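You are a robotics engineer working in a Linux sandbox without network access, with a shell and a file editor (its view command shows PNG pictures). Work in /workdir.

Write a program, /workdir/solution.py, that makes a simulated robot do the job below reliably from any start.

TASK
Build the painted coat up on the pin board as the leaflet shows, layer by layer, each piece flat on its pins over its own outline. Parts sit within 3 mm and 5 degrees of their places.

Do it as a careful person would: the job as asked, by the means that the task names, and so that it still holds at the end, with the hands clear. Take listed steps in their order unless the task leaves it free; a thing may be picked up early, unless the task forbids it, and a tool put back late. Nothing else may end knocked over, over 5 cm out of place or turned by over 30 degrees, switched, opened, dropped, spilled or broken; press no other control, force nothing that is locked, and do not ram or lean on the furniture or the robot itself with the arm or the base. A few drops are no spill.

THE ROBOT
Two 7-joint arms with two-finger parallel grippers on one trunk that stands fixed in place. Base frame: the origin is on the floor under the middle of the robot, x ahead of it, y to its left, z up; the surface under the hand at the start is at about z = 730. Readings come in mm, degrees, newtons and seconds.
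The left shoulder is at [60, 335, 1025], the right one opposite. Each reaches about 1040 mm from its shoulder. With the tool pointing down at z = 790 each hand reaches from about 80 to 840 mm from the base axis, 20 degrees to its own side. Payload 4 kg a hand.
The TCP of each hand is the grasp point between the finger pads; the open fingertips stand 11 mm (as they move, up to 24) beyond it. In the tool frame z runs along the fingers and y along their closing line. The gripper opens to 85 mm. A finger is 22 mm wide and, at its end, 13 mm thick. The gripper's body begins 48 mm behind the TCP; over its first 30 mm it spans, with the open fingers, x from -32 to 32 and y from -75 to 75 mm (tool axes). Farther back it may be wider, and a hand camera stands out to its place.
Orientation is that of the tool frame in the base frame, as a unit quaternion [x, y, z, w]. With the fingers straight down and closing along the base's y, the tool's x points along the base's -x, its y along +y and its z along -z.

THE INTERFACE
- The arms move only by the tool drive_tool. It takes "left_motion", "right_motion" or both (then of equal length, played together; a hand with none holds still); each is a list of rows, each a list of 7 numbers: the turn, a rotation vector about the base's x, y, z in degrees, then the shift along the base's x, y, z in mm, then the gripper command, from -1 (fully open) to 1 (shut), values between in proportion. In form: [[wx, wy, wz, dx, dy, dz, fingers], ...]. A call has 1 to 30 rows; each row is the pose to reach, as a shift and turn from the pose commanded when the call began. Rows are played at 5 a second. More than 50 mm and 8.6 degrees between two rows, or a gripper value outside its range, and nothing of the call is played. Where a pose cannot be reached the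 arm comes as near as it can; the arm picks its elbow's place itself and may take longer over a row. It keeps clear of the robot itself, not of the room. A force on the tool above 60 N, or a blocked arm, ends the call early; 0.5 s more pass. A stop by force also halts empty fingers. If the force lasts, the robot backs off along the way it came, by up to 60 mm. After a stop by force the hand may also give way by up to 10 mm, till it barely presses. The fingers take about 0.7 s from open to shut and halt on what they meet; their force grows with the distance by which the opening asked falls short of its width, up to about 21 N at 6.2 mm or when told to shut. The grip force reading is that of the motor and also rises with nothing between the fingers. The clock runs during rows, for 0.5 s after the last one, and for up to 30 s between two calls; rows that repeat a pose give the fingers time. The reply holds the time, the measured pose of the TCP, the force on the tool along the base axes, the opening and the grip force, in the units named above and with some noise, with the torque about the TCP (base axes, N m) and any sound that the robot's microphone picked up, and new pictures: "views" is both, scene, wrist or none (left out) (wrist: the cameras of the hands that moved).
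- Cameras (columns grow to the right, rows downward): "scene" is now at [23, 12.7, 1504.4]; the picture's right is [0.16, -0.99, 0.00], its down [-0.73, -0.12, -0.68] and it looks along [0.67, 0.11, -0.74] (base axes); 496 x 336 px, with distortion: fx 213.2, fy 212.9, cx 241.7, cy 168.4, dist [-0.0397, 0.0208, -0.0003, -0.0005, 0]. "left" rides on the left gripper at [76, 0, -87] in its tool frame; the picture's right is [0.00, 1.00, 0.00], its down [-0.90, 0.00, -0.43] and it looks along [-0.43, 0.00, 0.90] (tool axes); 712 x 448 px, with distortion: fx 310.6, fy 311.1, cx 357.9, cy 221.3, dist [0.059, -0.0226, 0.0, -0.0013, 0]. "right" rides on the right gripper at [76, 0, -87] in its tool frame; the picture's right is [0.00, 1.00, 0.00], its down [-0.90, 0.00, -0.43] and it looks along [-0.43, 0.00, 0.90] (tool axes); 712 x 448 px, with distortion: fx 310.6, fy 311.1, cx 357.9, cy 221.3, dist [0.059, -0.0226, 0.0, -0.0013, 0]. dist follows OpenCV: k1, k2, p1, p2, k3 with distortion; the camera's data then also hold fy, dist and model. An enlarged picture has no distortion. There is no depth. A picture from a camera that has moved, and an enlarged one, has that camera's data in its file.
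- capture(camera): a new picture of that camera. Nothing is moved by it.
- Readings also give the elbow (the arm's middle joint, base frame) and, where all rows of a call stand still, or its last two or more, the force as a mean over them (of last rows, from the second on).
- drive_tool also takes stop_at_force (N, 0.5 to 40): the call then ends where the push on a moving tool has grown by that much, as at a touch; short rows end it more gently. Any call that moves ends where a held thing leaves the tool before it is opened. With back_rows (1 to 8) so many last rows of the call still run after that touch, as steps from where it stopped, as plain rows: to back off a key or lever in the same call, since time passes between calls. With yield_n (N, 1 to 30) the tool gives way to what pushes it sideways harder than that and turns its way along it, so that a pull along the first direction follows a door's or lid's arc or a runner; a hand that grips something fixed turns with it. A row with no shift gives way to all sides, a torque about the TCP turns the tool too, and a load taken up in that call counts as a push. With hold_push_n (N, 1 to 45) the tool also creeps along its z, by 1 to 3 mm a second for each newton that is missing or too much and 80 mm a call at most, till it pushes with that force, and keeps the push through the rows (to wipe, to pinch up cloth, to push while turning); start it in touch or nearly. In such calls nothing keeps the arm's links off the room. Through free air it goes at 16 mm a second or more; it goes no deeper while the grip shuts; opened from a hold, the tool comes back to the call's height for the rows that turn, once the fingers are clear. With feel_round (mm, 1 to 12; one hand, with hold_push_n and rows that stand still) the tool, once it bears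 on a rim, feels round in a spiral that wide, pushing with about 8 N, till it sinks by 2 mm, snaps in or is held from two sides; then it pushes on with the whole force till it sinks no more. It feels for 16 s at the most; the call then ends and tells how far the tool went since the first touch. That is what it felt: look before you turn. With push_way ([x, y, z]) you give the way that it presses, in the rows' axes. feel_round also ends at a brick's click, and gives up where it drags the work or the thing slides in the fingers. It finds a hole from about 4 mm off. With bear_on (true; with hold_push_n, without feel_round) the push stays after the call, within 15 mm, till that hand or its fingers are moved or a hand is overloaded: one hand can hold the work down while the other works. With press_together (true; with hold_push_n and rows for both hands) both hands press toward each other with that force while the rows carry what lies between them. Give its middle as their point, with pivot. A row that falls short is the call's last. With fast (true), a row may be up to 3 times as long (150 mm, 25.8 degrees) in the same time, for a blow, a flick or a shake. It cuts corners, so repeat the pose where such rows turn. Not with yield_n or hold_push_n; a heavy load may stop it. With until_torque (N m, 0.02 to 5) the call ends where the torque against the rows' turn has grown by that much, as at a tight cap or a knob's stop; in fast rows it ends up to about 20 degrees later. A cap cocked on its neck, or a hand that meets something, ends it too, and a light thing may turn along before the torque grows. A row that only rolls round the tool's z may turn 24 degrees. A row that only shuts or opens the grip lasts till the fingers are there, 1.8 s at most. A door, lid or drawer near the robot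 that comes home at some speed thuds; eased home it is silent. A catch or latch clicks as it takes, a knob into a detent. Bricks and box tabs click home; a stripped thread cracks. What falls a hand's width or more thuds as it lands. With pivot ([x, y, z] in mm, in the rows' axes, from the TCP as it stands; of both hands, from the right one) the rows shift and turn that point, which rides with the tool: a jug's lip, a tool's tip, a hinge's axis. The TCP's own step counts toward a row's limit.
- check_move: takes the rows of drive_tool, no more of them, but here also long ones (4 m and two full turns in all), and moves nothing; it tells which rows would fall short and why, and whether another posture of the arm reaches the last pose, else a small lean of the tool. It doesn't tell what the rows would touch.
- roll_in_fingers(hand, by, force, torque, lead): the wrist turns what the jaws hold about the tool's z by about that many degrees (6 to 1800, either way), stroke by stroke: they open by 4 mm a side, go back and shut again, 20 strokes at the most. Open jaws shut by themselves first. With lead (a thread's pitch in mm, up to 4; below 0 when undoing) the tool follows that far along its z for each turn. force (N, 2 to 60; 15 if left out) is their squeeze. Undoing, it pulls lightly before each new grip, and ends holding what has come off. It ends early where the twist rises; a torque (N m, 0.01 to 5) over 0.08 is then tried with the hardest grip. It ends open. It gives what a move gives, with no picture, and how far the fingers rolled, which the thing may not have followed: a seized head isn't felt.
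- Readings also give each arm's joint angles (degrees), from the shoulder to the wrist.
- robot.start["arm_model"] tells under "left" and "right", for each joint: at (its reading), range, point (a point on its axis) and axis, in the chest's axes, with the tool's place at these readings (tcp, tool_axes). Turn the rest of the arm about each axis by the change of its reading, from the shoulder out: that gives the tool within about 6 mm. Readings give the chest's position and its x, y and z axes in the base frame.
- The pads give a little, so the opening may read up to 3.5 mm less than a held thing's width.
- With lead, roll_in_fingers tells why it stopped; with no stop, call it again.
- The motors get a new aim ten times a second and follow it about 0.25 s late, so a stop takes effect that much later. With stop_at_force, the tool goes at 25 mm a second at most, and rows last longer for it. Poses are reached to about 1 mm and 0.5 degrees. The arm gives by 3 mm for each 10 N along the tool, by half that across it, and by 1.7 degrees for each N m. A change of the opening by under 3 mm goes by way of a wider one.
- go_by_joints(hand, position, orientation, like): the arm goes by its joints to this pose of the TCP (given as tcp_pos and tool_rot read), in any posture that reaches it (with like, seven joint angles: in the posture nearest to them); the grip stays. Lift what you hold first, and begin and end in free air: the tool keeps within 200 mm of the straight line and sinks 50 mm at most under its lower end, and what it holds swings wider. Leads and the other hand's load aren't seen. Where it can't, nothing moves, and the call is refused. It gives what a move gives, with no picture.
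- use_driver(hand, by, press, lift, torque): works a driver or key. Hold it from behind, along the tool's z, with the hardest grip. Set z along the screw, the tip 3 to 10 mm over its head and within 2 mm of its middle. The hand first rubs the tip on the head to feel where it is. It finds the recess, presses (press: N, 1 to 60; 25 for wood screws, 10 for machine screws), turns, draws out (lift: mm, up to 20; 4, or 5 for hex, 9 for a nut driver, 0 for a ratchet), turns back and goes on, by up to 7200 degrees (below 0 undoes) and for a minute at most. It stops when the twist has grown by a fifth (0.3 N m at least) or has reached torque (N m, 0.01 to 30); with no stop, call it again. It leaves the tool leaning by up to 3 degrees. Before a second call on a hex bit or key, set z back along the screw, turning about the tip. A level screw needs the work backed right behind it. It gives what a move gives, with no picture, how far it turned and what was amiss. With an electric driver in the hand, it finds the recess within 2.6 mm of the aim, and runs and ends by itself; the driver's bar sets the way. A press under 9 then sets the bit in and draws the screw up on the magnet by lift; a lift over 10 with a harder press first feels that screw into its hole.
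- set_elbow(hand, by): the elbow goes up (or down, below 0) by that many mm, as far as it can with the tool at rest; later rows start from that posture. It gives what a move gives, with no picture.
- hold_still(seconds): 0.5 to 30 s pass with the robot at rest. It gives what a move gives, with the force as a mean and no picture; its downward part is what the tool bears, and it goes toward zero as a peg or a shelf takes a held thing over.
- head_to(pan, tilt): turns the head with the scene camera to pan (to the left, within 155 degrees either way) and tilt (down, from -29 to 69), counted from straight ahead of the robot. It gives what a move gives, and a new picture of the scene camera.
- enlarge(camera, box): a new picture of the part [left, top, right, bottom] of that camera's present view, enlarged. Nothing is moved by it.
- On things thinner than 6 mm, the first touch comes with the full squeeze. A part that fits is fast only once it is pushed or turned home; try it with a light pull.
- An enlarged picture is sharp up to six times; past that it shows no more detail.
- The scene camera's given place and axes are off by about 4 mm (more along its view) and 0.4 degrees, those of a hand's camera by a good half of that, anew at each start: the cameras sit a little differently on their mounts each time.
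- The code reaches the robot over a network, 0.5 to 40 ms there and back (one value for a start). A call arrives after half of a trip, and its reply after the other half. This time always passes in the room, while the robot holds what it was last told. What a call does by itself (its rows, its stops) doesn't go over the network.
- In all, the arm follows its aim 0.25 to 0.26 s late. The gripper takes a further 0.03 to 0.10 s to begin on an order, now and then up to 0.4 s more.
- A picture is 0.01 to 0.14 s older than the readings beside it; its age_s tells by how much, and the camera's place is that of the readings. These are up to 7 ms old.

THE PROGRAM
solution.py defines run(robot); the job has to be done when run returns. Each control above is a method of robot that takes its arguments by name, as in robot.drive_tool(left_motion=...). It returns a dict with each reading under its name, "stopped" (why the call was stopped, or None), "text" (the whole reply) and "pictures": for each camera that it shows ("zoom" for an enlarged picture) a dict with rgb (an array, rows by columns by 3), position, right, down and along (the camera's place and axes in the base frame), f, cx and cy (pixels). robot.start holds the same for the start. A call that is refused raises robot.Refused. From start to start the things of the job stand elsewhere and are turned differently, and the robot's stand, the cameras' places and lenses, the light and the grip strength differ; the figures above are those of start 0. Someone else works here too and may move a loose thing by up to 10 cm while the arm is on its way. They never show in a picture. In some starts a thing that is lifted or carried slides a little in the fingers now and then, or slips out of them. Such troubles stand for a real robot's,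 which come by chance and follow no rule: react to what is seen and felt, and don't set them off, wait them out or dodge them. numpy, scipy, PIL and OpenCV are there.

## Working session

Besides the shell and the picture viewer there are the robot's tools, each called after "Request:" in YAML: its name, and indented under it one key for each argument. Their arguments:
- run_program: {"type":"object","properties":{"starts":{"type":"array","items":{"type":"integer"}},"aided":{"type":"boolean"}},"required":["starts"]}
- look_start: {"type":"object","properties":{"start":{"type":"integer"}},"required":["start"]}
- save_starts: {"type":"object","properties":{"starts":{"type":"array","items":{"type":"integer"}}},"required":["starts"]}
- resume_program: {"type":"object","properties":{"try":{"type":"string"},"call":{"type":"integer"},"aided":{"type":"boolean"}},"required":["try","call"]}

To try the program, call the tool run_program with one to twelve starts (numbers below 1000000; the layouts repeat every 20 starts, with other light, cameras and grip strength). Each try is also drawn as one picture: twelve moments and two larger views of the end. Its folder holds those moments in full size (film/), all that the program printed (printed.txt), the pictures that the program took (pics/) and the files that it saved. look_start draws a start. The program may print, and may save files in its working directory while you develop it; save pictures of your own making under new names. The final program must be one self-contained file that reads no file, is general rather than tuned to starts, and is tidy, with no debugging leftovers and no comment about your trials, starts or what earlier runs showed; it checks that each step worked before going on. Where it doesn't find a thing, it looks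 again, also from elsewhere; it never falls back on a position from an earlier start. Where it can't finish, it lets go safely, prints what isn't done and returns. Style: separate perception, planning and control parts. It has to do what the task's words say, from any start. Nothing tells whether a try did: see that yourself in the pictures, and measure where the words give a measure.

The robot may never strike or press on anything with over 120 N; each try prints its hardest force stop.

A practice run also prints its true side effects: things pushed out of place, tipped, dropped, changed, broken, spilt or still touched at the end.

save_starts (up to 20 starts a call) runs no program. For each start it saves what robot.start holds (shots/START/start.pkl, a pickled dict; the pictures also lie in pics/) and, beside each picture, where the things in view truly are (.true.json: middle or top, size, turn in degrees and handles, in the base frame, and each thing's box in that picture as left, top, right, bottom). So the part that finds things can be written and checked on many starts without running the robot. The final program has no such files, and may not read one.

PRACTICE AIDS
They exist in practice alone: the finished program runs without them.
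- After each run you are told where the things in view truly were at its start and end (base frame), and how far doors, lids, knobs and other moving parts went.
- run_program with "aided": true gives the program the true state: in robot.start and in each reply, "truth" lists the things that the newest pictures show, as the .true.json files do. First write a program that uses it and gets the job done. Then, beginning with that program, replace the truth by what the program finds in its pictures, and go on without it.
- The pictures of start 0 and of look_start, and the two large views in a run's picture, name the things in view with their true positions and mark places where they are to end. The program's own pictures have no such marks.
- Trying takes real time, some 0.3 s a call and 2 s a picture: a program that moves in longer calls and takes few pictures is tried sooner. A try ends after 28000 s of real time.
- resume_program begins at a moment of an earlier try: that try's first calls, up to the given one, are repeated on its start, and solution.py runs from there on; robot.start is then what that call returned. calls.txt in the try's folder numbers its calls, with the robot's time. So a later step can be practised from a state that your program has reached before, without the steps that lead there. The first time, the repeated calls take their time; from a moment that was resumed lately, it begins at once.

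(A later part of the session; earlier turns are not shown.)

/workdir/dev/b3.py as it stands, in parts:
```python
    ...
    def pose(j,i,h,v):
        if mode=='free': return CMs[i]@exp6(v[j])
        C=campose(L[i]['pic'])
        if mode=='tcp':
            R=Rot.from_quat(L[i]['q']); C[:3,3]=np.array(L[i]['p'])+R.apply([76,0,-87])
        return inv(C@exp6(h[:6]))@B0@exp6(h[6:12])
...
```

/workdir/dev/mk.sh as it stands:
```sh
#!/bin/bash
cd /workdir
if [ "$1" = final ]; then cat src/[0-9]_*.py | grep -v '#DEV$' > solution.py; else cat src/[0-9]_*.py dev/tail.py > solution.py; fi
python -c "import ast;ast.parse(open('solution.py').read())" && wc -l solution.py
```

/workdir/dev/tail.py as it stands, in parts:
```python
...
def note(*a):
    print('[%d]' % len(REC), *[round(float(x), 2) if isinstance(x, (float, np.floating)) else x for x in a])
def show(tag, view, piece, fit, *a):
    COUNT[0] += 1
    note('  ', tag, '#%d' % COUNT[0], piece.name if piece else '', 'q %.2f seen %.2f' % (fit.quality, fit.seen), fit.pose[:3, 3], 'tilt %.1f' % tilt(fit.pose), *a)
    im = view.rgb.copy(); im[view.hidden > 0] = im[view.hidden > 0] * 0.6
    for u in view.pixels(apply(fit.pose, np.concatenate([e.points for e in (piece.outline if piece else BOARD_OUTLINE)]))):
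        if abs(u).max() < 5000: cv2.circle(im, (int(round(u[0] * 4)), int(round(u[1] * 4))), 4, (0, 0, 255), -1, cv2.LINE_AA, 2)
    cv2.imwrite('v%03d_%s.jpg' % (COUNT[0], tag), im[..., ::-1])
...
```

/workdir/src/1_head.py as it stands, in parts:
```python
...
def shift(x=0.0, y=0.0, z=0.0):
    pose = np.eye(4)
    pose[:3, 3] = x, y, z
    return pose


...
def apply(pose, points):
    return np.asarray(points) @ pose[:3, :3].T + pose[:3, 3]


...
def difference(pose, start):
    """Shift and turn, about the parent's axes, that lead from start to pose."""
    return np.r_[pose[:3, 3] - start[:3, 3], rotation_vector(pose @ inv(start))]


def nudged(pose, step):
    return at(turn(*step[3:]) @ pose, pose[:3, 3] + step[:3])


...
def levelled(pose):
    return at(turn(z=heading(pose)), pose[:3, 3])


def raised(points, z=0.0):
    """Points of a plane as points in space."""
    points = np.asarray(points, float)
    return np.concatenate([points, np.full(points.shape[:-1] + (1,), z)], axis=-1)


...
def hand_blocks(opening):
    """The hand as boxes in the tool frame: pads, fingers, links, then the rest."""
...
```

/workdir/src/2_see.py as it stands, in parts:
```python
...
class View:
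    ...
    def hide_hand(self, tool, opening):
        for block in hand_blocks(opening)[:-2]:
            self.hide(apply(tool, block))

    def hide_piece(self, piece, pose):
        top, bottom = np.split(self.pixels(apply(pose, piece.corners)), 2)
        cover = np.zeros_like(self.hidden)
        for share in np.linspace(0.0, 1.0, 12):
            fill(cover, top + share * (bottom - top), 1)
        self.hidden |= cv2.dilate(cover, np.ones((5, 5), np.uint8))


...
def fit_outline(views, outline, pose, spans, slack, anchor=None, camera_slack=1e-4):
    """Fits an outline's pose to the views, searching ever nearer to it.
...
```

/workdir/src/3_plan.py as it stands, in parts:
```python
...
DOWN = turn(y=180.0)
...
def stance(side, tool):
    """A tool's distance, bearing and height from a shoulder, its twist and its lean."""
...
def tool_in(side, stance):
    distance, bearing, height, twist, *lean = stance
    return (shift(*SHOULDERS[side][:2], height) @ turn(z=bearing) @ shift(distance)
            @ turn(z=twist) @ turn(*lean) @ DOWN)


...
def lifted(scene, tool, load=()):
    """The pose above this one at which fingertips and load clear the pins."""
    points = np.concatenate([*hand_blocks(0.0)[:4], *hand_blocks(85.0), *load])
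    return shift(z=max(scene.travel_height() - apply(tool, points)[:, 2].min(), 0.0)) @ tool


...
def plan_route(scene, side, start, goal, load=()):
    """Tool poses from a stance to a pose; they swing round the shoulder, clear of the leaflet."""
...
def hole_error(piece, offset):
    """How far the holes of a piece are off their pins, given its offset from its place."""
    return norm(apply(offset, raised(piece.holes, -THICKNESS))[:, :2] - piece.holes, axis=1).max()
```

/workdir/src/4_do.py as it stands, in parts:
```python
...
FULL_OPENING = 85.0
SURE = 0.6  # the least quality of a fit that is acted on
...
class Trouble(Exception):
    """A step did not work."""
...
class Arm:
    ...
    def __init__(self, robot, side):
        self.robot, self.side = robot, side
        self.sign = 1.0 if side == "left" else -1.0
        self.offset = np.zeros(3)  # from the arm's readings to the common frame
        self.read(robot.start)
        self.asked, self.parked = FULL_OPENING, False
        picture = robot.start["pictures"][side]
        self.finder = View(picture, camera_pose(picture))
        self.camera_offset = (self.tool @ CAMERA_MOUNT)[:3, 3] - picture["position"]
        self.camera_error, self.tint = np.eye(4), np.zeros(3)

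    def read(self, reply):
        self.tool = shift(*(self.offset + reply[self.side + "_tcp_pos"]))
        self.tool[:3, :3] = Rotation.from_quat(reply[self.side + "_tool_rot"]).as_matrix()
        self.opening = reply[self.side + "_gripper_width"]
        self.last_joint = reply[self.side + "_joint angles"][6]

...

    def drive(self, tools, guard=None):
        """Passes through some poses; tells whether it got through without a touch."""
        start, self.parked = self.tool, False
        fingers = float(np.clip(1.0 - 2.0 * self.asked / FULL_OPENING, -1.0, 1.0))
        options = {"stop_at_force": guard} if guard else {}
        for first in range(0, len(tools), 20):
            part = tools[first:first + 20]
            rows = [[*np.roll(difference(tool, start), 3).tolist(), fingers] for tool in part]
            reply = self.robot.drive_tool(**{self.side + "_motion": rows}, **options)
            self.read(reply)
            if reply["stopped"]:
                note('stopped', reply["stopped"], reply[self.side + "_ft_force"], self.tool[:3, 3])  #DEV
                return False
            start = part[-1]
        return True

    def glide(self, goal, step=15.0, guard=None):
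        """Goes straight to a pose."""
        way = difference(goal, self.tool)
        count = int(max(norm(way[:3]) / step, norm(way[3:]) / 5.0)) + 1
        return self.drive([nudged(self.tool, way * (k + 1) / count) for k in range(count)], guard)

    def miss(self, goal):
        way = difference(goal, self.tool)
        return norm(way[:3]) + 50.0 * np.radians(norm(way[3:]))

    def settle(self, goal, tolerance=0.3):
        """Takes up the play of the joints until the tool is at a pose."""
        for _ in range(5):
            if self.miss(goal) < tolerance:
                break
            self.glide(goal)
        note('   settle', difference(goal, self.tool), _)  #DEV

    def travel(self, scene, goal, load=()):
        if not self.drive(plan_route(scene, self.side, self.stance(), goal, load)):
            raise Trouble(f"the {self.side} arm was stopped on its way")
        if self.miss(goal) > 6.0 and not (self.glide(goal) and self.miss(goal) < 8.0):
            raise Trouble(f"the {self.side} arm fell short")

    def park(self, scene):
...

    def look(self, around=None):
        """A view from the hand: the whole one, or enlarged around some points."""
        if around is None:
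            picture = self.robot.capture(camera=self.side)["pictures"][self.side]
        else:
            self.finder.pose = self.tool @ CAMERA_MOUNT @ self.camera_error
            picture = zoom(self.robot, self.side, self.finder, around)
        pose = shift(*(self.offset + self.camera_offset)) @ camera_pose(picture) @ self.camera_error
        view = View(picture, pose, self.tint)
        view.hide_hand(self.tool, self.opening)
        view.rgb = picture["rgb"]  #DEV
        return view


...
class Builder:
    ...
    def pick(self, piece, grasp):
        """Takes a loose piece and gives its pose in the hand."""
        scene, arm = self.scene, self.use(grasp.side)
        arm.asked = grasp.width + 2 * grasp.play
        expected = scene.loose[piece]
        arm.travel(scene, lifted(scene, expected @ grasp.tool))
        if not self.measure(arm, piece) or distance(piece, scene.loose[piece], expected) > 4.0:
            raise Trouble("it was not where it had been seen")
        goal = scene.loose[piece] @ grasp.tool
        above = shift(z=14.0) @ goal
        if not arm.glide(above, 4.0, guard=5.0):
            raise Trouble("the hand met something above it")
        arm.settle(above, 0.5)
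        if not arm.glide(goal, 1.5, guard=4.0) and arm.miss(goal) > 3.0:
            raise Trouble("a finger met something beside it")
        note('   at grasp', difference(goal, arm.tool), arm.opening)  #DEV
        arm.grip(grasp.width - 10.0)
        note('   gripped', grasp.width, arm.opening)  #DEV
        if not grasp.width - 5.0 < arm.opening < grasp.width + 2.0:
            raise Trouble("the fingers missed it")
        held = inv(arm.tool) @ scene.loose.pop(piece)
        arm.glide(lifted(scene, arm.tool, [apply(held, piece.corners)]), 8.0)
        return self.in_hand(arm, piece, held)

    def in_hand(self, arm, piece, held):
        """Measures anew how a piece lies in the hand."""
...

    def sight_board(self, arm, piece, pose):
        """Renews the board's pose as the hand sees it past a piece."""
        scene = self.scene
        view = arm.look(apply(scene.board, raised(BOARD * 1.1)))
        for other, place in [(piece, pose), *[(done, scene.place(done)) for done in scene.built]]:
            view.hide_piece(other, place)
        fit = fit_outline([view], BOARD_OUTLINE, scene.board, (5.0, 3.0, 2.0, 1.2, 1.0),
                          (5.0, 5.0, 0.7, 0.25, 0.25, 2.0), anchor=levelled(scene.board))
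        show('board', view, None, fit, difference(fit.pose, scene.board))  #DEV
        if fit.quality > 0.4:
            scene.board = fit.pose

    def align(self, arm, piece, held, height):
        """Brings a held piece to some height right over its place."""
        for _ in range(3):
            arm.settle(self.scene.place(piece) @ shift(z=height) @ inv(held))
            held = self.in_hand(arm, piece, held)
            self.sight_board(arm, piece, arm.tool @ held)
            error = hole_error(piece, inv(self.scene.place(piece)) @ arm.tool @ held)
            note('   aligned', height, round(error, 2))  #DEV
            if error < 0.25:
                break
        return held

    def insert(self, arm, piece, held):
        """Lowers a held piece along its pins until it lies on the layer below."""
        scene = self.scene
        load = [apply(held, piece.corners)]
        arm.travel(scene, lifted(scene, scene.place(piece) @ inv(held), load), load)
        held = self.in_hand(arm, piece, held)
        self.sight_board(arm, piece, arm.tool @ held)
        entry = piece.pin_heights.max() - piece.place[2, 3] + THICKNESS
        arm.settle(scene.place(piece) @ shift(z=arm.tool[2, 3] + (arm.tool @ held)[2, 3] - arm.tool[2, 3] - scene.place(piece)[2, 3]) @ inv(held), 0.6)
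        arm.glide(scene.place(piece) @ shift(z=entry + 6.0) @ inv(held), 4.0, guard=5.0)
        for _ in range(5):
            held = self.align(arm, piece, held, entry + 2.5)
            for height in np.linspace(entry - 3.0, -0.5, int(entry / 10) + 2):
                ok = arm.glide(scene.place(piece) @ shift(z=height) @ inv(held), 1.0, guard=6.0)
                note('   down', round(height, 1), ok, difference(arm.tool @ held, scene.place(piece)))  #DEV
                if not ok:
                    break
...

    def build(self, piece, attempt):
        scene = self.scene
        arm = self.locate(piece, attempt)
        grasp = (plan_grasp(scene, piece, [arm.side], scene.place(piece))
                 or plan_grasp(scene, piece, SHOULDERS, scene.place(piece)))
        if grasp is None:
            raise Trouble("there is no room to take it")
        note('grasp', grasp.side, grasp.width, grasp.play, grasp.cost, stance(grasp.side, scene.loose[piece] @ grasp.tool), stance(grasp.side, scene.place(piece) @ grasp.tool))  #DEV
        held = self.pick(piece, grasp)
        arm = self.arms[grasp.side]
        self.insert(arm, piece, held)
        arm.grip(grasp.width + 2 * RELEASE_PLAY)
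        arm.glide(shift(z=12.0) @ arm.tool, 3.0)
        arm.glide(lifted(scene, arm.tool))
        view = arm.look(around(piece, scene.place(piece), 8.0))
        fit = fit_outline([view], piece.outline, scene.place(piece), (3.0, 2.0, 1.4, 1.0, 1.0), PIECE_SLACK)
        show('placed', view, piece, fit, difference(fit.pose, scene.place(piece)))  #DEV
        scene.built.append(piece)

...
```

```bash
cd /workdir/src; python - <<'EOF'
s=open('2_see.py').read()
s=s.replace("for block in hand_blocks(opening)[:-2]:","for block in hand_blocks(opening)[:-3]:")
open('2_see.py','w').write(s)
s=open('4_do.py').read()
a=s.index("    def drive(self, tools, guard=None):"); b=s.index("    def look(self, around=None):")
s=s[:a]+'''    def drive(self, tools, guard=None):
        """Passes through some poses; tells whether it got through without a touch.

        The arm moves in small jerks, so half of what it misses by is put down to chance.
        """
        fingers = float(np.clip(1.0 - 2.0 * self.asked / FULL_OPENING, -1.0, 1.0))
        options = {"stop_at_force": guard} if guard else {}
        self.parked = False
        for first in range(0, len(tools), 30):
            part = tools[first:first + 30]
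            rows = [[*np.roll(difference(tool, self.aim), 3).tolist(), fingers] for tool in part]
            reply = self.robot.drive_tool(**{self.side + "_motion": rows}, **options)
            self.read(reply)
            if reply["stopped"]:
                note('stopped', reply["stopped"][:90], reply[self.side + "_ft_force"], self.tool[:3, 3])  #DEV
                self.aim = self.tool
                return False
            self.aim = part[-1]
        self.aim = nudged(self.aim, 0.5 * difference(self.tool, self.aim))
        return True

    def glide(self, goal, step=15.0, guard=None):
        """Goes straight to a pose."""
        way = difference(goal, self.aim)
        count = int(max(norm(way[:3]) / step, norm(way[3:]) / 4.0)) + 1
        return self.drive([nudged(self.aim, way * (k + 1) / count) for k in range(count)], guard)

    def miss(self, goal):
        way = difference(goal, self.tool)
        return norm(way[:3]) + 50.0 * np.radians(norm(way[3:]))

    def settle(self, goal, lever=30.0):
        """Tries a few times to stand right over a pose, also with what reaches out so far."""
        for _ in range(5):
            way = difference(goal, self.tool)
            if norm(way[:2]) + lever * np.radians(abs(way[5])) < 0.65 and self.miss(goal) < 2.0:
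                break
            self.glide(goal)
        note('   settle', difference(goal, self.tool), _)  #DEV

    def travel(self, scene, goal, load=()):
        self.aim = self.tool
        if not self.drive(plan_route(scene, self.side, self.stance(), goal, load)):
            raise Trouble(f"the {self.side} arm was stopped on its way")
        if self.miss(goal) > 12.0:
            raise Trouble(f"the {self.side} arm fell short")

    def park(self, scene):
        if not self.parked:
            self.travel(scene, tool_in(self.side, (390.0, 35.0 * self.sign, 980.0, 180.0, 0, 0)))
            self.parked = True

    def grip(self, opening):
        self.asked = float(np.clip(opening, 0.0, FULL_OPENING))
        self.drive([self.aim] * 3)

'''+s[b:]
s=s.replace("        self.asked, self.parked = FULL_OPENING, False\n","        self.aim, self.asked, self.parked = self.tool, FULL_OPENING, False\n")
s=s.replace("arm.settle(above, 0.5)","arm.settle(above)")
a=s.index("    def sight_board("); b=s.index("    def build(self")
s=s[:a]+'''    def sight_board(self, arm, piece, pose):
        """Renews the board's pose as the hand sees it past a piece."""
        scene = self.scene
        view = arm.look(apply(scene.board, raised(BOARD * 1.1)))
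        for other, place in [(piece, pose), *[(done, scene.place(done)) for done in scene.built]]:
            view.hide_piece(other, place)
        for spans in ((3.0, 2.0, 1.2, 1.0), (14.0, 10.0, 7.0, 5.0, 3.0, 2.0, 1.2, 1.0)):
            fit = fit_outline([view], BOARD_OUTLINE, scene.board, spans,
                              (8.0, 8.0, 0.7, 0.25, 0.25, 3.0), anchor=levelled(scene.board))
            show('board', view, None, fit, difference(fit.pose, scene.board))  #DEV
            if fit.quality > SURE:
                scene.board = fit.pose
                return
        raise Trouble("the board was not where it had been seen")

    def insert(self, arm, piece, held):
        """Lowers a held piece along its pins until it lies on the layer below."""
        scene = self.scene

        def over(height):
            return scene.place(piece) @ shift(z=height) @ inv(held)

        load = [apply(held, piece.corners)]
        arm.travel(scene, lifted(scene, over(0.0), load), load)
        held = self.in_hand(arm, piece, held)
        self.sight_board(arm, piece, arm.tool @ held)
        arm.glide(lifted(scene, over(0.0), [apply(held, piece.corners)]))
        entries = sorted(set(piece.pin_heights - piece.place[2, 3] + THICKNESS), reverse=True)
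        arm.glide(over(entries[0] + 3.0), 3.0, guard=5.0)
        for entry in entries:
            for _ in range(6):
                held = self.in_hand(arm, piece, held)
                self.sight_board(arm, piece, arm.tool @ held)
                arm.settle(over(entry + 2.5), piece.radius)
                note('   ready', entry, hole_error(piece, inv(scene.place(piece)) @ arm.tool @ held))  #DEV
                ok = arm.glide(over(entry - 5.0), 1.0, guard=6.0)
                held = self.in_hand(arm, piece, held)
                heights = hole_heights(piece, inv(scene.place(piece)) @ arm.tool @ held)
                note('   ENTRY', piece.name, _, entry, ok, heights)  #DEV
                if heights.max() < entry - 3.0:
                    break
                arm.glide(over(entry + 2.5), 1.0)
            else:
                raise Trouble("it would not go on its pins")
        ok = arm.glide(over(-0.5), 1.5, guard=6.0)
        note('   DOWN', piece.name, ok, difference(arm.tool @ held, scene.place(piece)))  #DEV

'''+s[b:]
open('4_do.py','w').write(s)
s=open('3_plan.py').read()
s+='''

def hole_heights(piece, offset):
    return apply(offset, raised(piece.holes))[:, 2]
'''
open('3_plan.py','w').write(s)
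EOF
../dev/mk.sh
```

```text
1267 solution.py
```

Request:
run_program:
  starts: [20,21,22,23]
  aided: true

```text
start 20: the program ran to its end; ended at 330 s after 226 calls; force stops 0; side effects: coat collar is still touched; picture: runs/014_start20/film.png
truly, at the start (base frame, mm): left olive sleeve middle [457.0, 379.0, 742.0], turned -45.0 degrees; right olive sleeve middle [520.0, 257.0, 742.0], turned -90.0 degrees; olive underlayer middle [520.0, 171.0, 742.0], turned -90.0 degrees; chestnut checked skirt panel middle [525.0, -90.0, 742.0], turned -91.0 degrees; brown checked skirt panel middle [624.0, -335.0, 741.0], turned 160.0 degrees; chestnut bodice middle [435.0, -359.0, 734.0], turned 162.0 degrees; violet collar middle [383.0, 17.0, 742.0], turned 77.0 degrees; cream belt ties middle [647.0, -103.0, 742.0], turned -40.0 degrees; cream belt middle [693.0, -181.0, 742.0], turned -86.0 degrees; pin board middle [530.0, 30.0, 763.0], turned -90.0 degrees; coat work mat middle [540.0, 30.0, 734.0], turned -90.0 degrees
truly, at the end (base frame, mm): left olive sleeve middle [552.0, 72.0, 754.0], turned -90.0 degrees; right olive sleeve middle [552.0, -13.0, 754.0], turned -90.0 degrees; olive underlayer middle [534.0, 32.0, 763.0], turned -90.0 degrees; chestnut checked skirt panel middle [525.0, -90.0, 742.0], turned -91.0 degrees; brown checked skirt panel middle [624.0, -335.0, 741.0], turned 160.0 degrees; chestnut bodice middle [570.0, 32.0, 772.0], turned -89.0 degrees; violet collar middle [377.0, 557.0, 959.0], turned -58.0 degrees; cream belt ties middle [647.0, -103.0, 742.0], turned -40.0 degrees; cream belt middle [693.0, -181.0, 742.0], turned -86.0 degrees
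.14 -0.16 -0.01  0.07] 28.1
[179]    ENTRY collar 1 11.0 False [9.82 9.78]
[181]    in_hand #51 collar q 0.92 seen 0.71 [621.08  23.56 789.64] tilt 0.3 [ 0.02 -0.13 -0.25  0.2   0.27  0.06] 28.1
[182]    board #52  q 0.85 seen 0.23 [530.47  31.05 749.77] tilt 0.0 [ 0.17 -0.06  0.31 -0.01 -0.06  0.03]
[183]    settle [-0.12  0.09  0.56  0.17  0.18 -0.17] 1
[183]    ready 11.0 0.28
[185]    in_hand #53 collar q 0.92 seen 0.70 [619.86  22.33 786.9 ] tilt 0.7 [ 0.    0.03  0.29  0.05 -0.32 -0.16] 28.1
[185]    ENTRY collar 2 11.0 True [10.11 10.16]
[187]    in_hand #54 collar q 0.92 seen 0.71 [619.44  24.18 787.75] tilt 0.3 [-0.18  0.17 -0.36 -0.03  0.16  0.02] 28.1
[188]    board #55  q 0.86 seen 0.22 [530.33  31.17 749.63] tilt 0.1 [-0.14  0.12 -0.14 -0.    0.06 -0.03]
[191]    settle [ 0.42  0.29 -0.6   0.26  0.06 -0.06] 3
[191]    ready 11.0 0.58
[192] stopped stopped in row 8 (left hand): the force on the tool changed by as much as was asked; the c [-0.6, 0.8, 2.0] [622.33  22.96 804.74]
[193]    in_hand #56 collar q 0.92 seen 0.71 [619.95  22.74 786.74] tilt 0.2 [-0.09 -0.26  0.29 -0.09  0.06  0.14] 28.1
[193]    ENTRY collar 3 11.0 False [10.21 10.16]
[195]    in_hand #57 collar q 0.92 seen 0.71 [619.82  23.58 789.28] tilt 0.1 [ 0.37  0.01 -0.07  0.13 -0.01 -0.05] 28.1
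[196]    board #58  q 0.85 seen 0.23 [530.13  31.03 749.53] tilt 0.1 [-0.2  -0.15 -0.11 -0.02  0.01  0.  ]
[196]    settle [-0.37 -0.27  0.67  0.09  0.01 -0.03] 0
[196]    ready 11.0 0.44
[198]    in_hand #59 collar q 0.92 seen 0.70 [620.11  23.85 787.  ] tilt 0.4 [ 0.05  0.27  0.42 -0.15 -0.28 -0.09] 28.1
[198]    ENTRY collar 4 11.0 True [10.54 10.59]
[200]    in_hand #60 collar q 0.92 seen 0.70 [619.77  22.96 787.55] tilt 0.3 [ 0.18 -0.06 -0.27 -0.04 -0.18  0.13] 28.1
[201]    board #61  q 0.86 seen 0.22 [530.39  30.92 749.54] tilt 0.0 [ 0.27 -0.11  0.01  0.01 -0.03  0.02]
[205]    settle [-0.31  0.27 -0.45 -0.15 -0.02 -0.16] 4
[205]    ready 11.0 0.38
[207]    in_hand #62 collar q 0.92 seen 0.70 [619.77  23.85 786.54] tilt 0.1 [-0.41  0.04 -0.49 -0.    0.12 -0.01] 28.1
[207]    ENTRY collar 5 11.0 True [10.05 10.05]
collar: it would not go on its pins
[210] ===== collar 1
[216] survey {'brown skirt panel': 0.93, 'chestnut skirt panel': 0.91, 'belt ties': 0.72, 'belt': 0.67}
collar: it was not found
[218] ===== collar 2
[224] survey {'brown skirt panel': 0.93, 'chestnut skirt panel': 0.92, 'belt ties': 0.72, 'belt': 0.66}
collar: it was not found
calls 226 pictures 87 cpu 37 t [329.6]

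start 21: the program ran to its end; ended at 485 s after 334 calls; force stops 0; side effects: none; picture: runs/014_start21/film.png
truly, at the start (base frame, mm): left olive sleeve middle [503.0, 370.0, 734.0], turned -93.0 degrees; right olive sleeve middle [400.0, 241.0, 742.0], turned -163.0 degrees; olive underlayer middle [470.0, 121.0, 742.0], turned -90.0 degrees; chestnut checked skirt panel middle [430.0, -155.0, 742.0], turned -90.0 degrees; brown checked skirt panel middle [412.0, -315.0, 742.0], turned -175.0 degrees; chestnut bodice middle [549.0, -170.0, 742.0], turned -94.0 degrees; violet collar middle [643.0, -343.0, 742.0], turned 77.0 degrees; cream belt ties middle [473.0, -405.0, 739.0], turned 9.0 degrees; cream belt middle [536.0, -343.0, 742.0], turned -36.0 degrees; pin board middle [480.0, -20.0, 763.0], turned -90.0 degrees; coat work mat middle [490.0, -20.0, 734.0], turned -90.0 degrees; coat leaflet middle [780.0, 22.0, 863.0], turned -88.0 degrees
truly, at the end (base frame, mm): left olive sleeve middle [502.0, 23.0, 754.0], turned -90.0 degrees; right olive sleeve middle [501.0, -64.0, 754.0], turned -90.0 degrees; olive underlayer middle [484.0, -17.0, 763.0], turned -90.0 degrees; chestnut checked skirt panel middle [447.0, 4.0, 772.0], turned -90.0 degrees; brown checked skirt panel middle [447.0, -40.0, 772.0], turned -90.0 degrees; chestnut bodice middle [520.0, -18.0, 772.0], turned -89.0 degrees; violet collar middle [567.0, -27.0, 772.0], turned -90.0 degrees; cream belt ties middle [454.0, -7.0, 781.0], turned -90.0 degrees; cream belt middle [506.0, -19.0, 781.0], turned -90.0 degrees
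64 -343.91  812.67] tilt 1.7 [ 0.56  0.27 -0.23 -0.75  1.13 -0.32] 46.2
[296]    in_hand #91 belt q 0.68 seen 0.76 [504.53 -19.91 813.91] tilt 3.7 [-0.02  0.28  0.15 -3.52 -1.22  2.78] 46.2
[297]    board #92  q 0.99 seen 0.26 [479.94 -19.42 748.73] tilt 0.0 [-0.22  0.52 -0.23  0.02  0.04  0.02]
[300]    in_hand #93 belt q 0.88 seen 0.76 [504.23 -19.72 797.58] tilt 1.7 [-0.17 -0.24  0.03  1.78  0.2  -1.51] 46.2
[301]    board #94  q 0.98 seen 0.25 [479.84 -19.46 749.14] tilt 0.0 [-0.1  -0.04  0.41 -0.01  0.    0.  ]
[302]    settle [-0.35  0.25 -0.62  0.15  0.18  0.1 ] 1
[302]    ready 11.0 0.55
[304]    in_hand #95 belt q 0.97 seen 0.76 [503.9  -19.54 790.15] tilt 0.8 [-0.09  0.09 -0.31  0.9   0.01 -0.75] 46.2
[304]    ENTRY belt 0 11.0 True [5.19 4.83]
[305]    DOWN belt True [-0.34  0.16  0.11 -0.05  0.04  0.18]
[309]    placed #96 belt q 0.98 seen 1.00 [504.35 -19.43 786.  ] tilt 0.4 [-0.13 -0.09  0.86  0.19  0.36 -0.16]
[309] ===== belt ties 0
[311] look_over {'belt ties': 0.62}
[312]    measure #97 belt ties q 0.99 seen 1.00 [ 470.66 -398.34  743.08] tilt 6.3
[312] grasp right 25.68 5.0 0.08 [416.76  -8.71 760.1  286.52   0.42   6.26] [519.34  39.1  802.04 139.41   0.     0.  ]
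[314]    measure #98 belt ties q 0.99 seen 1.00 [ 471.27 -398.5   743.66] tilt 6.1
[315]    settle [-0.03  0.    1.29  0.28  0.09  0.26] 0
[316]    at grasp [ 0.47 -0.1  -0.41 -0.12 -0.01  0.17] 36.2
[317]    gripped 25.68 25.4
[319]    in_hand #99 belt ties q 0.62 seen 0.76 [ 471.54 -399.05  819.04] tilt 5.6 [-0.2  -0.02 -0.13 -0.53  1.54 -0.54] 25.4
[321]    in_hand #100 belt ties q 0.95 seen 0.76 [460.99  -6.14 814.25] tilt 0.9 [ 0.34 -0.15  1.2  -0.57 -0.69  0.19] 25.4
[322]    board #101  q 0.99 seen 0.20 [479.84 -19.7  749.2 ] tilt 0.0 [-0.   -0.24  0.05 -0.   -0.01 -0.01]
[325]    in_hand #102 belt ties q 0.97 seen 0.77 [461.32  -6.19 797.8 ] tilt 0.3 [ 0.08 -0.36 -0.48 -0.07  0.14 -0.06] 25.4
[326]    board #103  q 0.99 seen 0.19 [479.85 -19.73 748.92] tilt 0.0 [ 0.01 -0.03 -0.27  0.01 -0.01 -0.01]
[326]    settle [-0.22  0.05  0.62 -0.23 -0.11  0.16] 0
[326]    ready 11.0 0.19
[328]    in_hand #104 belt ties q 0.96 seen 0.76 [460.8   -5.58 791.3 ] tilt 0.3 [-0.15  0.51 -0.1   0.07  0.04 -0.04] 25.4
[328]    ENTRY belt ties 0 11.0 True [6.39 6.32]
[329]    DOWN belt ties True [ 0.73 -0.01  0.87 -0.16 -0.18 -0.08]
[333]    placed #105 belt ties q 0.95 seen 1.00 [461.51  -6.28 785.93] tilt 0.4 [ 0.38 -0.07  1.01  0.19 -0.35  0.23]
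calls 334 pictures 132 cpu 50 t [484.9]

start 22: the program ran to its end; ended at 411 s after 286 calls; force stops 0; side effects: coat collar is still touched; picture: runs/014_start22/film.png
truly, at the start (base frame, mm): left olive sleeve middle [413.0, 327.0, 742.0], turned -70.0 degrees; right olive sleeve middle [481.0, 470.0, 738.0], turned 67.0 degrees; olive underlayer middle [429.0, 218.0, 742.0], turned 81.0 degrees; chestnut checked skirt panel middle [484.0, -215.0, 742.0], turned -86.0 degrees; brown checked skirt panel middle [430.0, -132.0, 742.0], turned -90.0 degrees; chestnut bodice middle [624.0, -130.0, 742.0], turned -80.0 degrees; violet collar middle [342.0, -264.0, 742.0], turned 167.0 degrees; cream belt ties middle [425.0, -344.0, 734.0], turned -5.0 degrees; cream belt middle [508.0, -309.0, 734.0], turned -174.0 degrees; pin board middle [480.0, 80.0, 763.0], turned -90.0 degrees; coat work mat middle [490.0, 80.0, 734.0], turned -90.0 degrees; coat leaflet middle [795.0, 54.0, 863.0], turned -88.0 degrees
truly, at the end (base frame, mm): left olive sleeve middle [501.0, 122.0, 754.0], turned -90.0 degrees; right olive sleeve middle [500.0, 37.0, 754.0], turned -90.0 degrees; olive underlayer middle [483.0, 82.0, 763.0], turned -90.0 degrees; chestnut checked skirt panel middle [484.0, -215.0, 742.0], turned -86.0 degrees; brown checked skirt panel middle [430.0, -132.0, 742.0], turned -90.0 degrees; chestnut bodice middle [520.0, 81.0, 772.0], turned -90.0 degrees; violet collar middle [375.0, 556.0, 960.0], turned -57.0 degrees; cream belt ties middle [425.0, -344.0, 734.0], turned -5.0 degrees; cream belt middle [508.0, -309.0, 734.0], turned -174.0 degrees
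the tool changed by as much as was asked; the c [1.5, -0.9, -0.1] [571.11  71.72 804.11]
[244]    in_hand #72 collar q 0.92 seen 0.69 [569.38  72.05 786.22] tilt 0.3 [-0.07 -0.06 -0.3  -0.05 -0.    0.01] 27.8
[244]    ENTRY collar 2 11.0 False [10.19 10.22]
[246]    in_hand #73 collar q 0.92 seen 0.70 [568.3   72.27 788.36] tilt 0.3 [ 0.22  0.13  0.24  0.1   0.08 -0.09] 27.8
[247]    board #74  q 0.86 seen 0.22 [479.26  80.04 748.98] tilt 0.0 [ 0.15 -0.02 -0.08  0.    0.01 -0.02]
[247]    settle [ 0.23  0.43  1.06  0.04 -0.24 -0.09] 0
[247]    ready 11.0 0.57
[248] stopped stopped in row 8 (left hand): the force on the tool changed by as much as was asked; the c [-1.3, -0.8, 0.3] [569.71  72.12 803.51]
[249]    in_hand #75 collar q 0.92 seen 0.70 [568.06  72.33 785.86] tilt 0.2 [-0.25 -0.24  0.01 -0.09 -0.14  0.08] 27.8
[249]    ENTRY collar 3 11.0 False [9.94 9.97]
[251]    in_hand #76 collar q 0.92 seen 0.69 [569.19  72.51 789.36] tilt 0.5 [-0.06  0.11 -0.01  0.02  0.03 -0.07] 27.8
[252]    board #77  q 0.85 seen 0.22 [479.14  80.01 748.87] tilt 0.1 [-0.12 -0.04 -0.11 -0.01 -0.    0.  ]
[256]    settle [ 0.45  0.41 -0.05  0.09  0.22 -0.1 ] 4
[256]    ready 11.0 0.58
[257] stopped stopped in row 8 (left hand): the force on the tool changed by as much as was asked; the c [-0.1, -0.8, -0.3] [570.51  73.02 803.71]
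[258]    in_hand #78 collar q 0.92 seen 0.69 [569.05  73.25 786.01] tilt 0.4 [ 0.25 -0.09 -0.04  0.02 -0.21  0.06] 27.8
[258]    ENTRY collar 4 11.0 False [10.21 10.23]
[260]    in_hand #79 collar q 0.92 seen 0.69 [567.89  72.04 788.66] tilt 0.2 [-0.06 -0.02 -0.16  0.09  0.23 -0.07] 27.8
[261]    board #80  q 0.86 seen 0.22 [479.16  80.03 748.82] tilt 0.1 [ 0.03  0.02 -0.05  0.02  0.   -0.01]
[265]    settle [-0.12 -0.54 -0.02 -0.    0.32 -0.21] 4
[265]    ready 11.0 0.62
[266] stopped stopped in row 8 (left hand): the force on the tool changed by as much as was asked; the c [-0.3, 0.3, 0.7] [570.31  72.32 803.81]
[267]    in_hand #81 collar q 0.92 seen 0.70 [568.72  72.4  785.92] tilt 0.2 [-0.08 -0.13 -0.03 -0.15  0.08  0.14] 27.8
[267]    ENTRY collar 5 11.0 False [10.17 10.2 ]
collar: it would not go on its pins
[270] ===== collar 1
[276] survey {'brown skirt panel': 0.95, 'chestnut skirt panel': 0.91, 'belt': 0.65, 'belt ties': 0.64}
collar: it was not found
[278] ===== collar 2
[284] survey {'brown skirt panel': 0.95, 'chestnut skirt panel': 0.9, 'belt ties': 0.64, 'belt': 0.64}
collar: it was not found
calls 286 pictures 111 cpu 46 t [410.9]

start 23: the program ran to its end; ended at 463 s after 316 calls; force stops 0; side effects: none; picture: runs/014_start23/film.png
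truly, at the start (base frame, mm): left olive sleeve middle [549.0, 335.0, 742.0], turned 35.0 degrees; right olive sleeve middle [570.0, 207.0, 742.0], turned -90.0 degrees; olive underlayer middle [639.0, 136.0, 742.0], turned 89.0 degrees; chestnut checked skirt panel middle [530.0, -155.0, 742.0], turned -90.0 degrees; brown checked skirt panel middle [461.0, -336.0, 742.0], turned -14.0 degrees; chestnut bodice middle [689.0, -349.0, 742.0], turned 162.0 degrees; violet collar middle [703.0, -265.0, 742.0], turned -19.0 degrees; cream belt ties middle [557.0, -391.0, 740.0], turned 14.0 degrees; cream belt middle [739.0, -141.0, 742.0], turned 102.0 degrees; pin board middle [580.0, -20.0, 763.0], turned -90.0 degrees; coat work mat middle [590.0, -20.0, 734.0], turned -90.0 degrees
truly, at the end (base frame, mm): left olive sleeve middle [601.0, 23.0, 754.0], turned -90.0 degrees; right olive sleeve middle [601.0, -63.0, 754.0], turned -90.0 degrees; olive underlayer middle [582.0, -18.0, 763.0], turned -90.0 degrees; chestnut checked skirt panel middle [545.0, 4.0, 772.0], turned -90.0 degrees; brown checked skirt panel middle [546.0, -41.0, 772.0], turned -90.0 degrees; chestnut bodice middle [620.0, -19.0, 772.0], turned -90.0 degrees; violet collar middle [667.0, -27.0, 772.0], turned -90.0 degrees; cream belt ties middle [553.0, -7.0, 781.0], turned -90.0 degrees; cream belt middle [604.0, -20.0, 781.0], turned -91.0 degrees
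 739.1  -139.08  813.41] tilt 1.1 [-0.36 -0.01  0.4  -0.98 -0.2  -0.67] 46.2
[277]    in_hand #83 belt q 0.80 seen 0.78 [603.96 -20.99 812.48] tilt 2.6 [ 0.43  0.02 -1.03  1.47 -2.26  0.85] 46.2
[278]    board #84  q 0.99 seen 0.22 [579.23 -19.38 748.25] tilt 0.1 [ 0.03  0.29 -0.05 -0.06 -0.07  0.03]
[281]    in_hand #85 belt q 0.85 seen 0.78 [603.43 -19.45 798.43] tilt 0.7 [-0.35  0.25  0.63  0.65  0.67  0.17] 46.2
[282]    board #86  q 0.99 seen 0.20 [579.22 -19.36 748.21] tilt 0.1 [-0.01  0.02 -0.04  0.03  0.01 -0.01]
[282]    settle [ 0.19  0.37 -0.68 -0.49 -0.65 -0.25] 0
[282]    ready 11.0 0.55
[284]    in_hand #87 belt q 0.98 seen 0.77 [604.43 -18.7  791.23] tilt 0.6 [ 0.14  0.48 -0.09 -0.56  0.21 -0.33] 46.2
[284]    ENTRY belt 0 11.0 True [6.85 7.12]
[285]    DOWN belt True [ 0.15  0.15  1.09  0.62 -0.19  0.1 ]
[289]    placed #88 belt q 0.67 seen 1.00 [598.15 -20.23 797.3 ] tilt 25.9 [ -5.66  -1.01  13.06  21.47 -14.45   4.29]
[289] ===== belt ties 0
[292] look_over {'belt ties': 0.72}
[293]    measure #89 belt ties q 0.98 seen 1.00 [ 554.02 -384.64  743.39] tilt 7.5
[293] grasp right 25.84 5.0 0.19 [500.32  -6.59 759.37 289.02   0.96   7.44] [593.15  33.55 801.05 144.95   0.03   0.08]
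[295]    measure #90 belt ties q 0.98 seen 1.00 [ 554.47 -384.59  744.17] tilt 7.4
[297]    settle [ 0.46  0.08 -0.02  0.01  0.05 -0.13] 1
[298]    at grasp [-0.14 -1.22  0.78 -0.07 -0.04 -0.14] 36.0
[299]    gripped 25.84 25.5
[301]    in_hand #91 belt ties q 0.63 seen 0.76 [ 554.84 -386.01  818.91] tilt 7.1 [ 0.55  0.16 -0.67 -0.4   0.23 -1.03] 25.5
[303]    in_hand #92 belt ties q 0.93 seen 0.77 [560.69  -4.11 812.93] tilt 0.7 [ 0.08  0.08  1.45 -0.32 -0.52  0.3 ] 25.5
[304]    board #93  q 1.00 seen 0.20 [579.22 -19.44 748.14] tilt 0.0 [-0.   -0.09 -0.06  0.04  0.08 -0.04]
[307]    in_hand #94 belt ties q 0.93 seen 0.76 [560.3   -5.96 797.89] tilt 0.6 [0.3  0.04 0.32 0.24 0.12 0.04] 25.5
[308]    board #95  q 1.00 seen 0.18 [579.22 -19.39 748.69] tilt 0.0 [ 0.    0.06  0.55 -0.01  0.   -0.  ]
[308]    settle [ 0.13  0.22  0.27 -0.45 -0.38  0.13] 0
[308]    ready 11.0 0.32
[310]    in_hand #96 belt ties q 0.97 seen 0.77 [560.17  -5.69 790.34] tilt 0.2 [-0.51 -0.35 -0.91 -0.17  0.47 -0.08] 25.5
[310]    ENTRY belt ties 0 11.0 True [5.57 5.59]
[311]    DOWN belt ties True [-0.26  0.16  0.25 -0.08  0.16 -0.1 ]
[315]    placed #97 belt ties q 0.97 seen 1.00 [560.66  -5.54 785.51] tilt 0.6 [ 0.13  0.31  0.83  0.47 -0.41 -0.24]
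calls 316 pictures 118 cpu 49 t [463.0]
```

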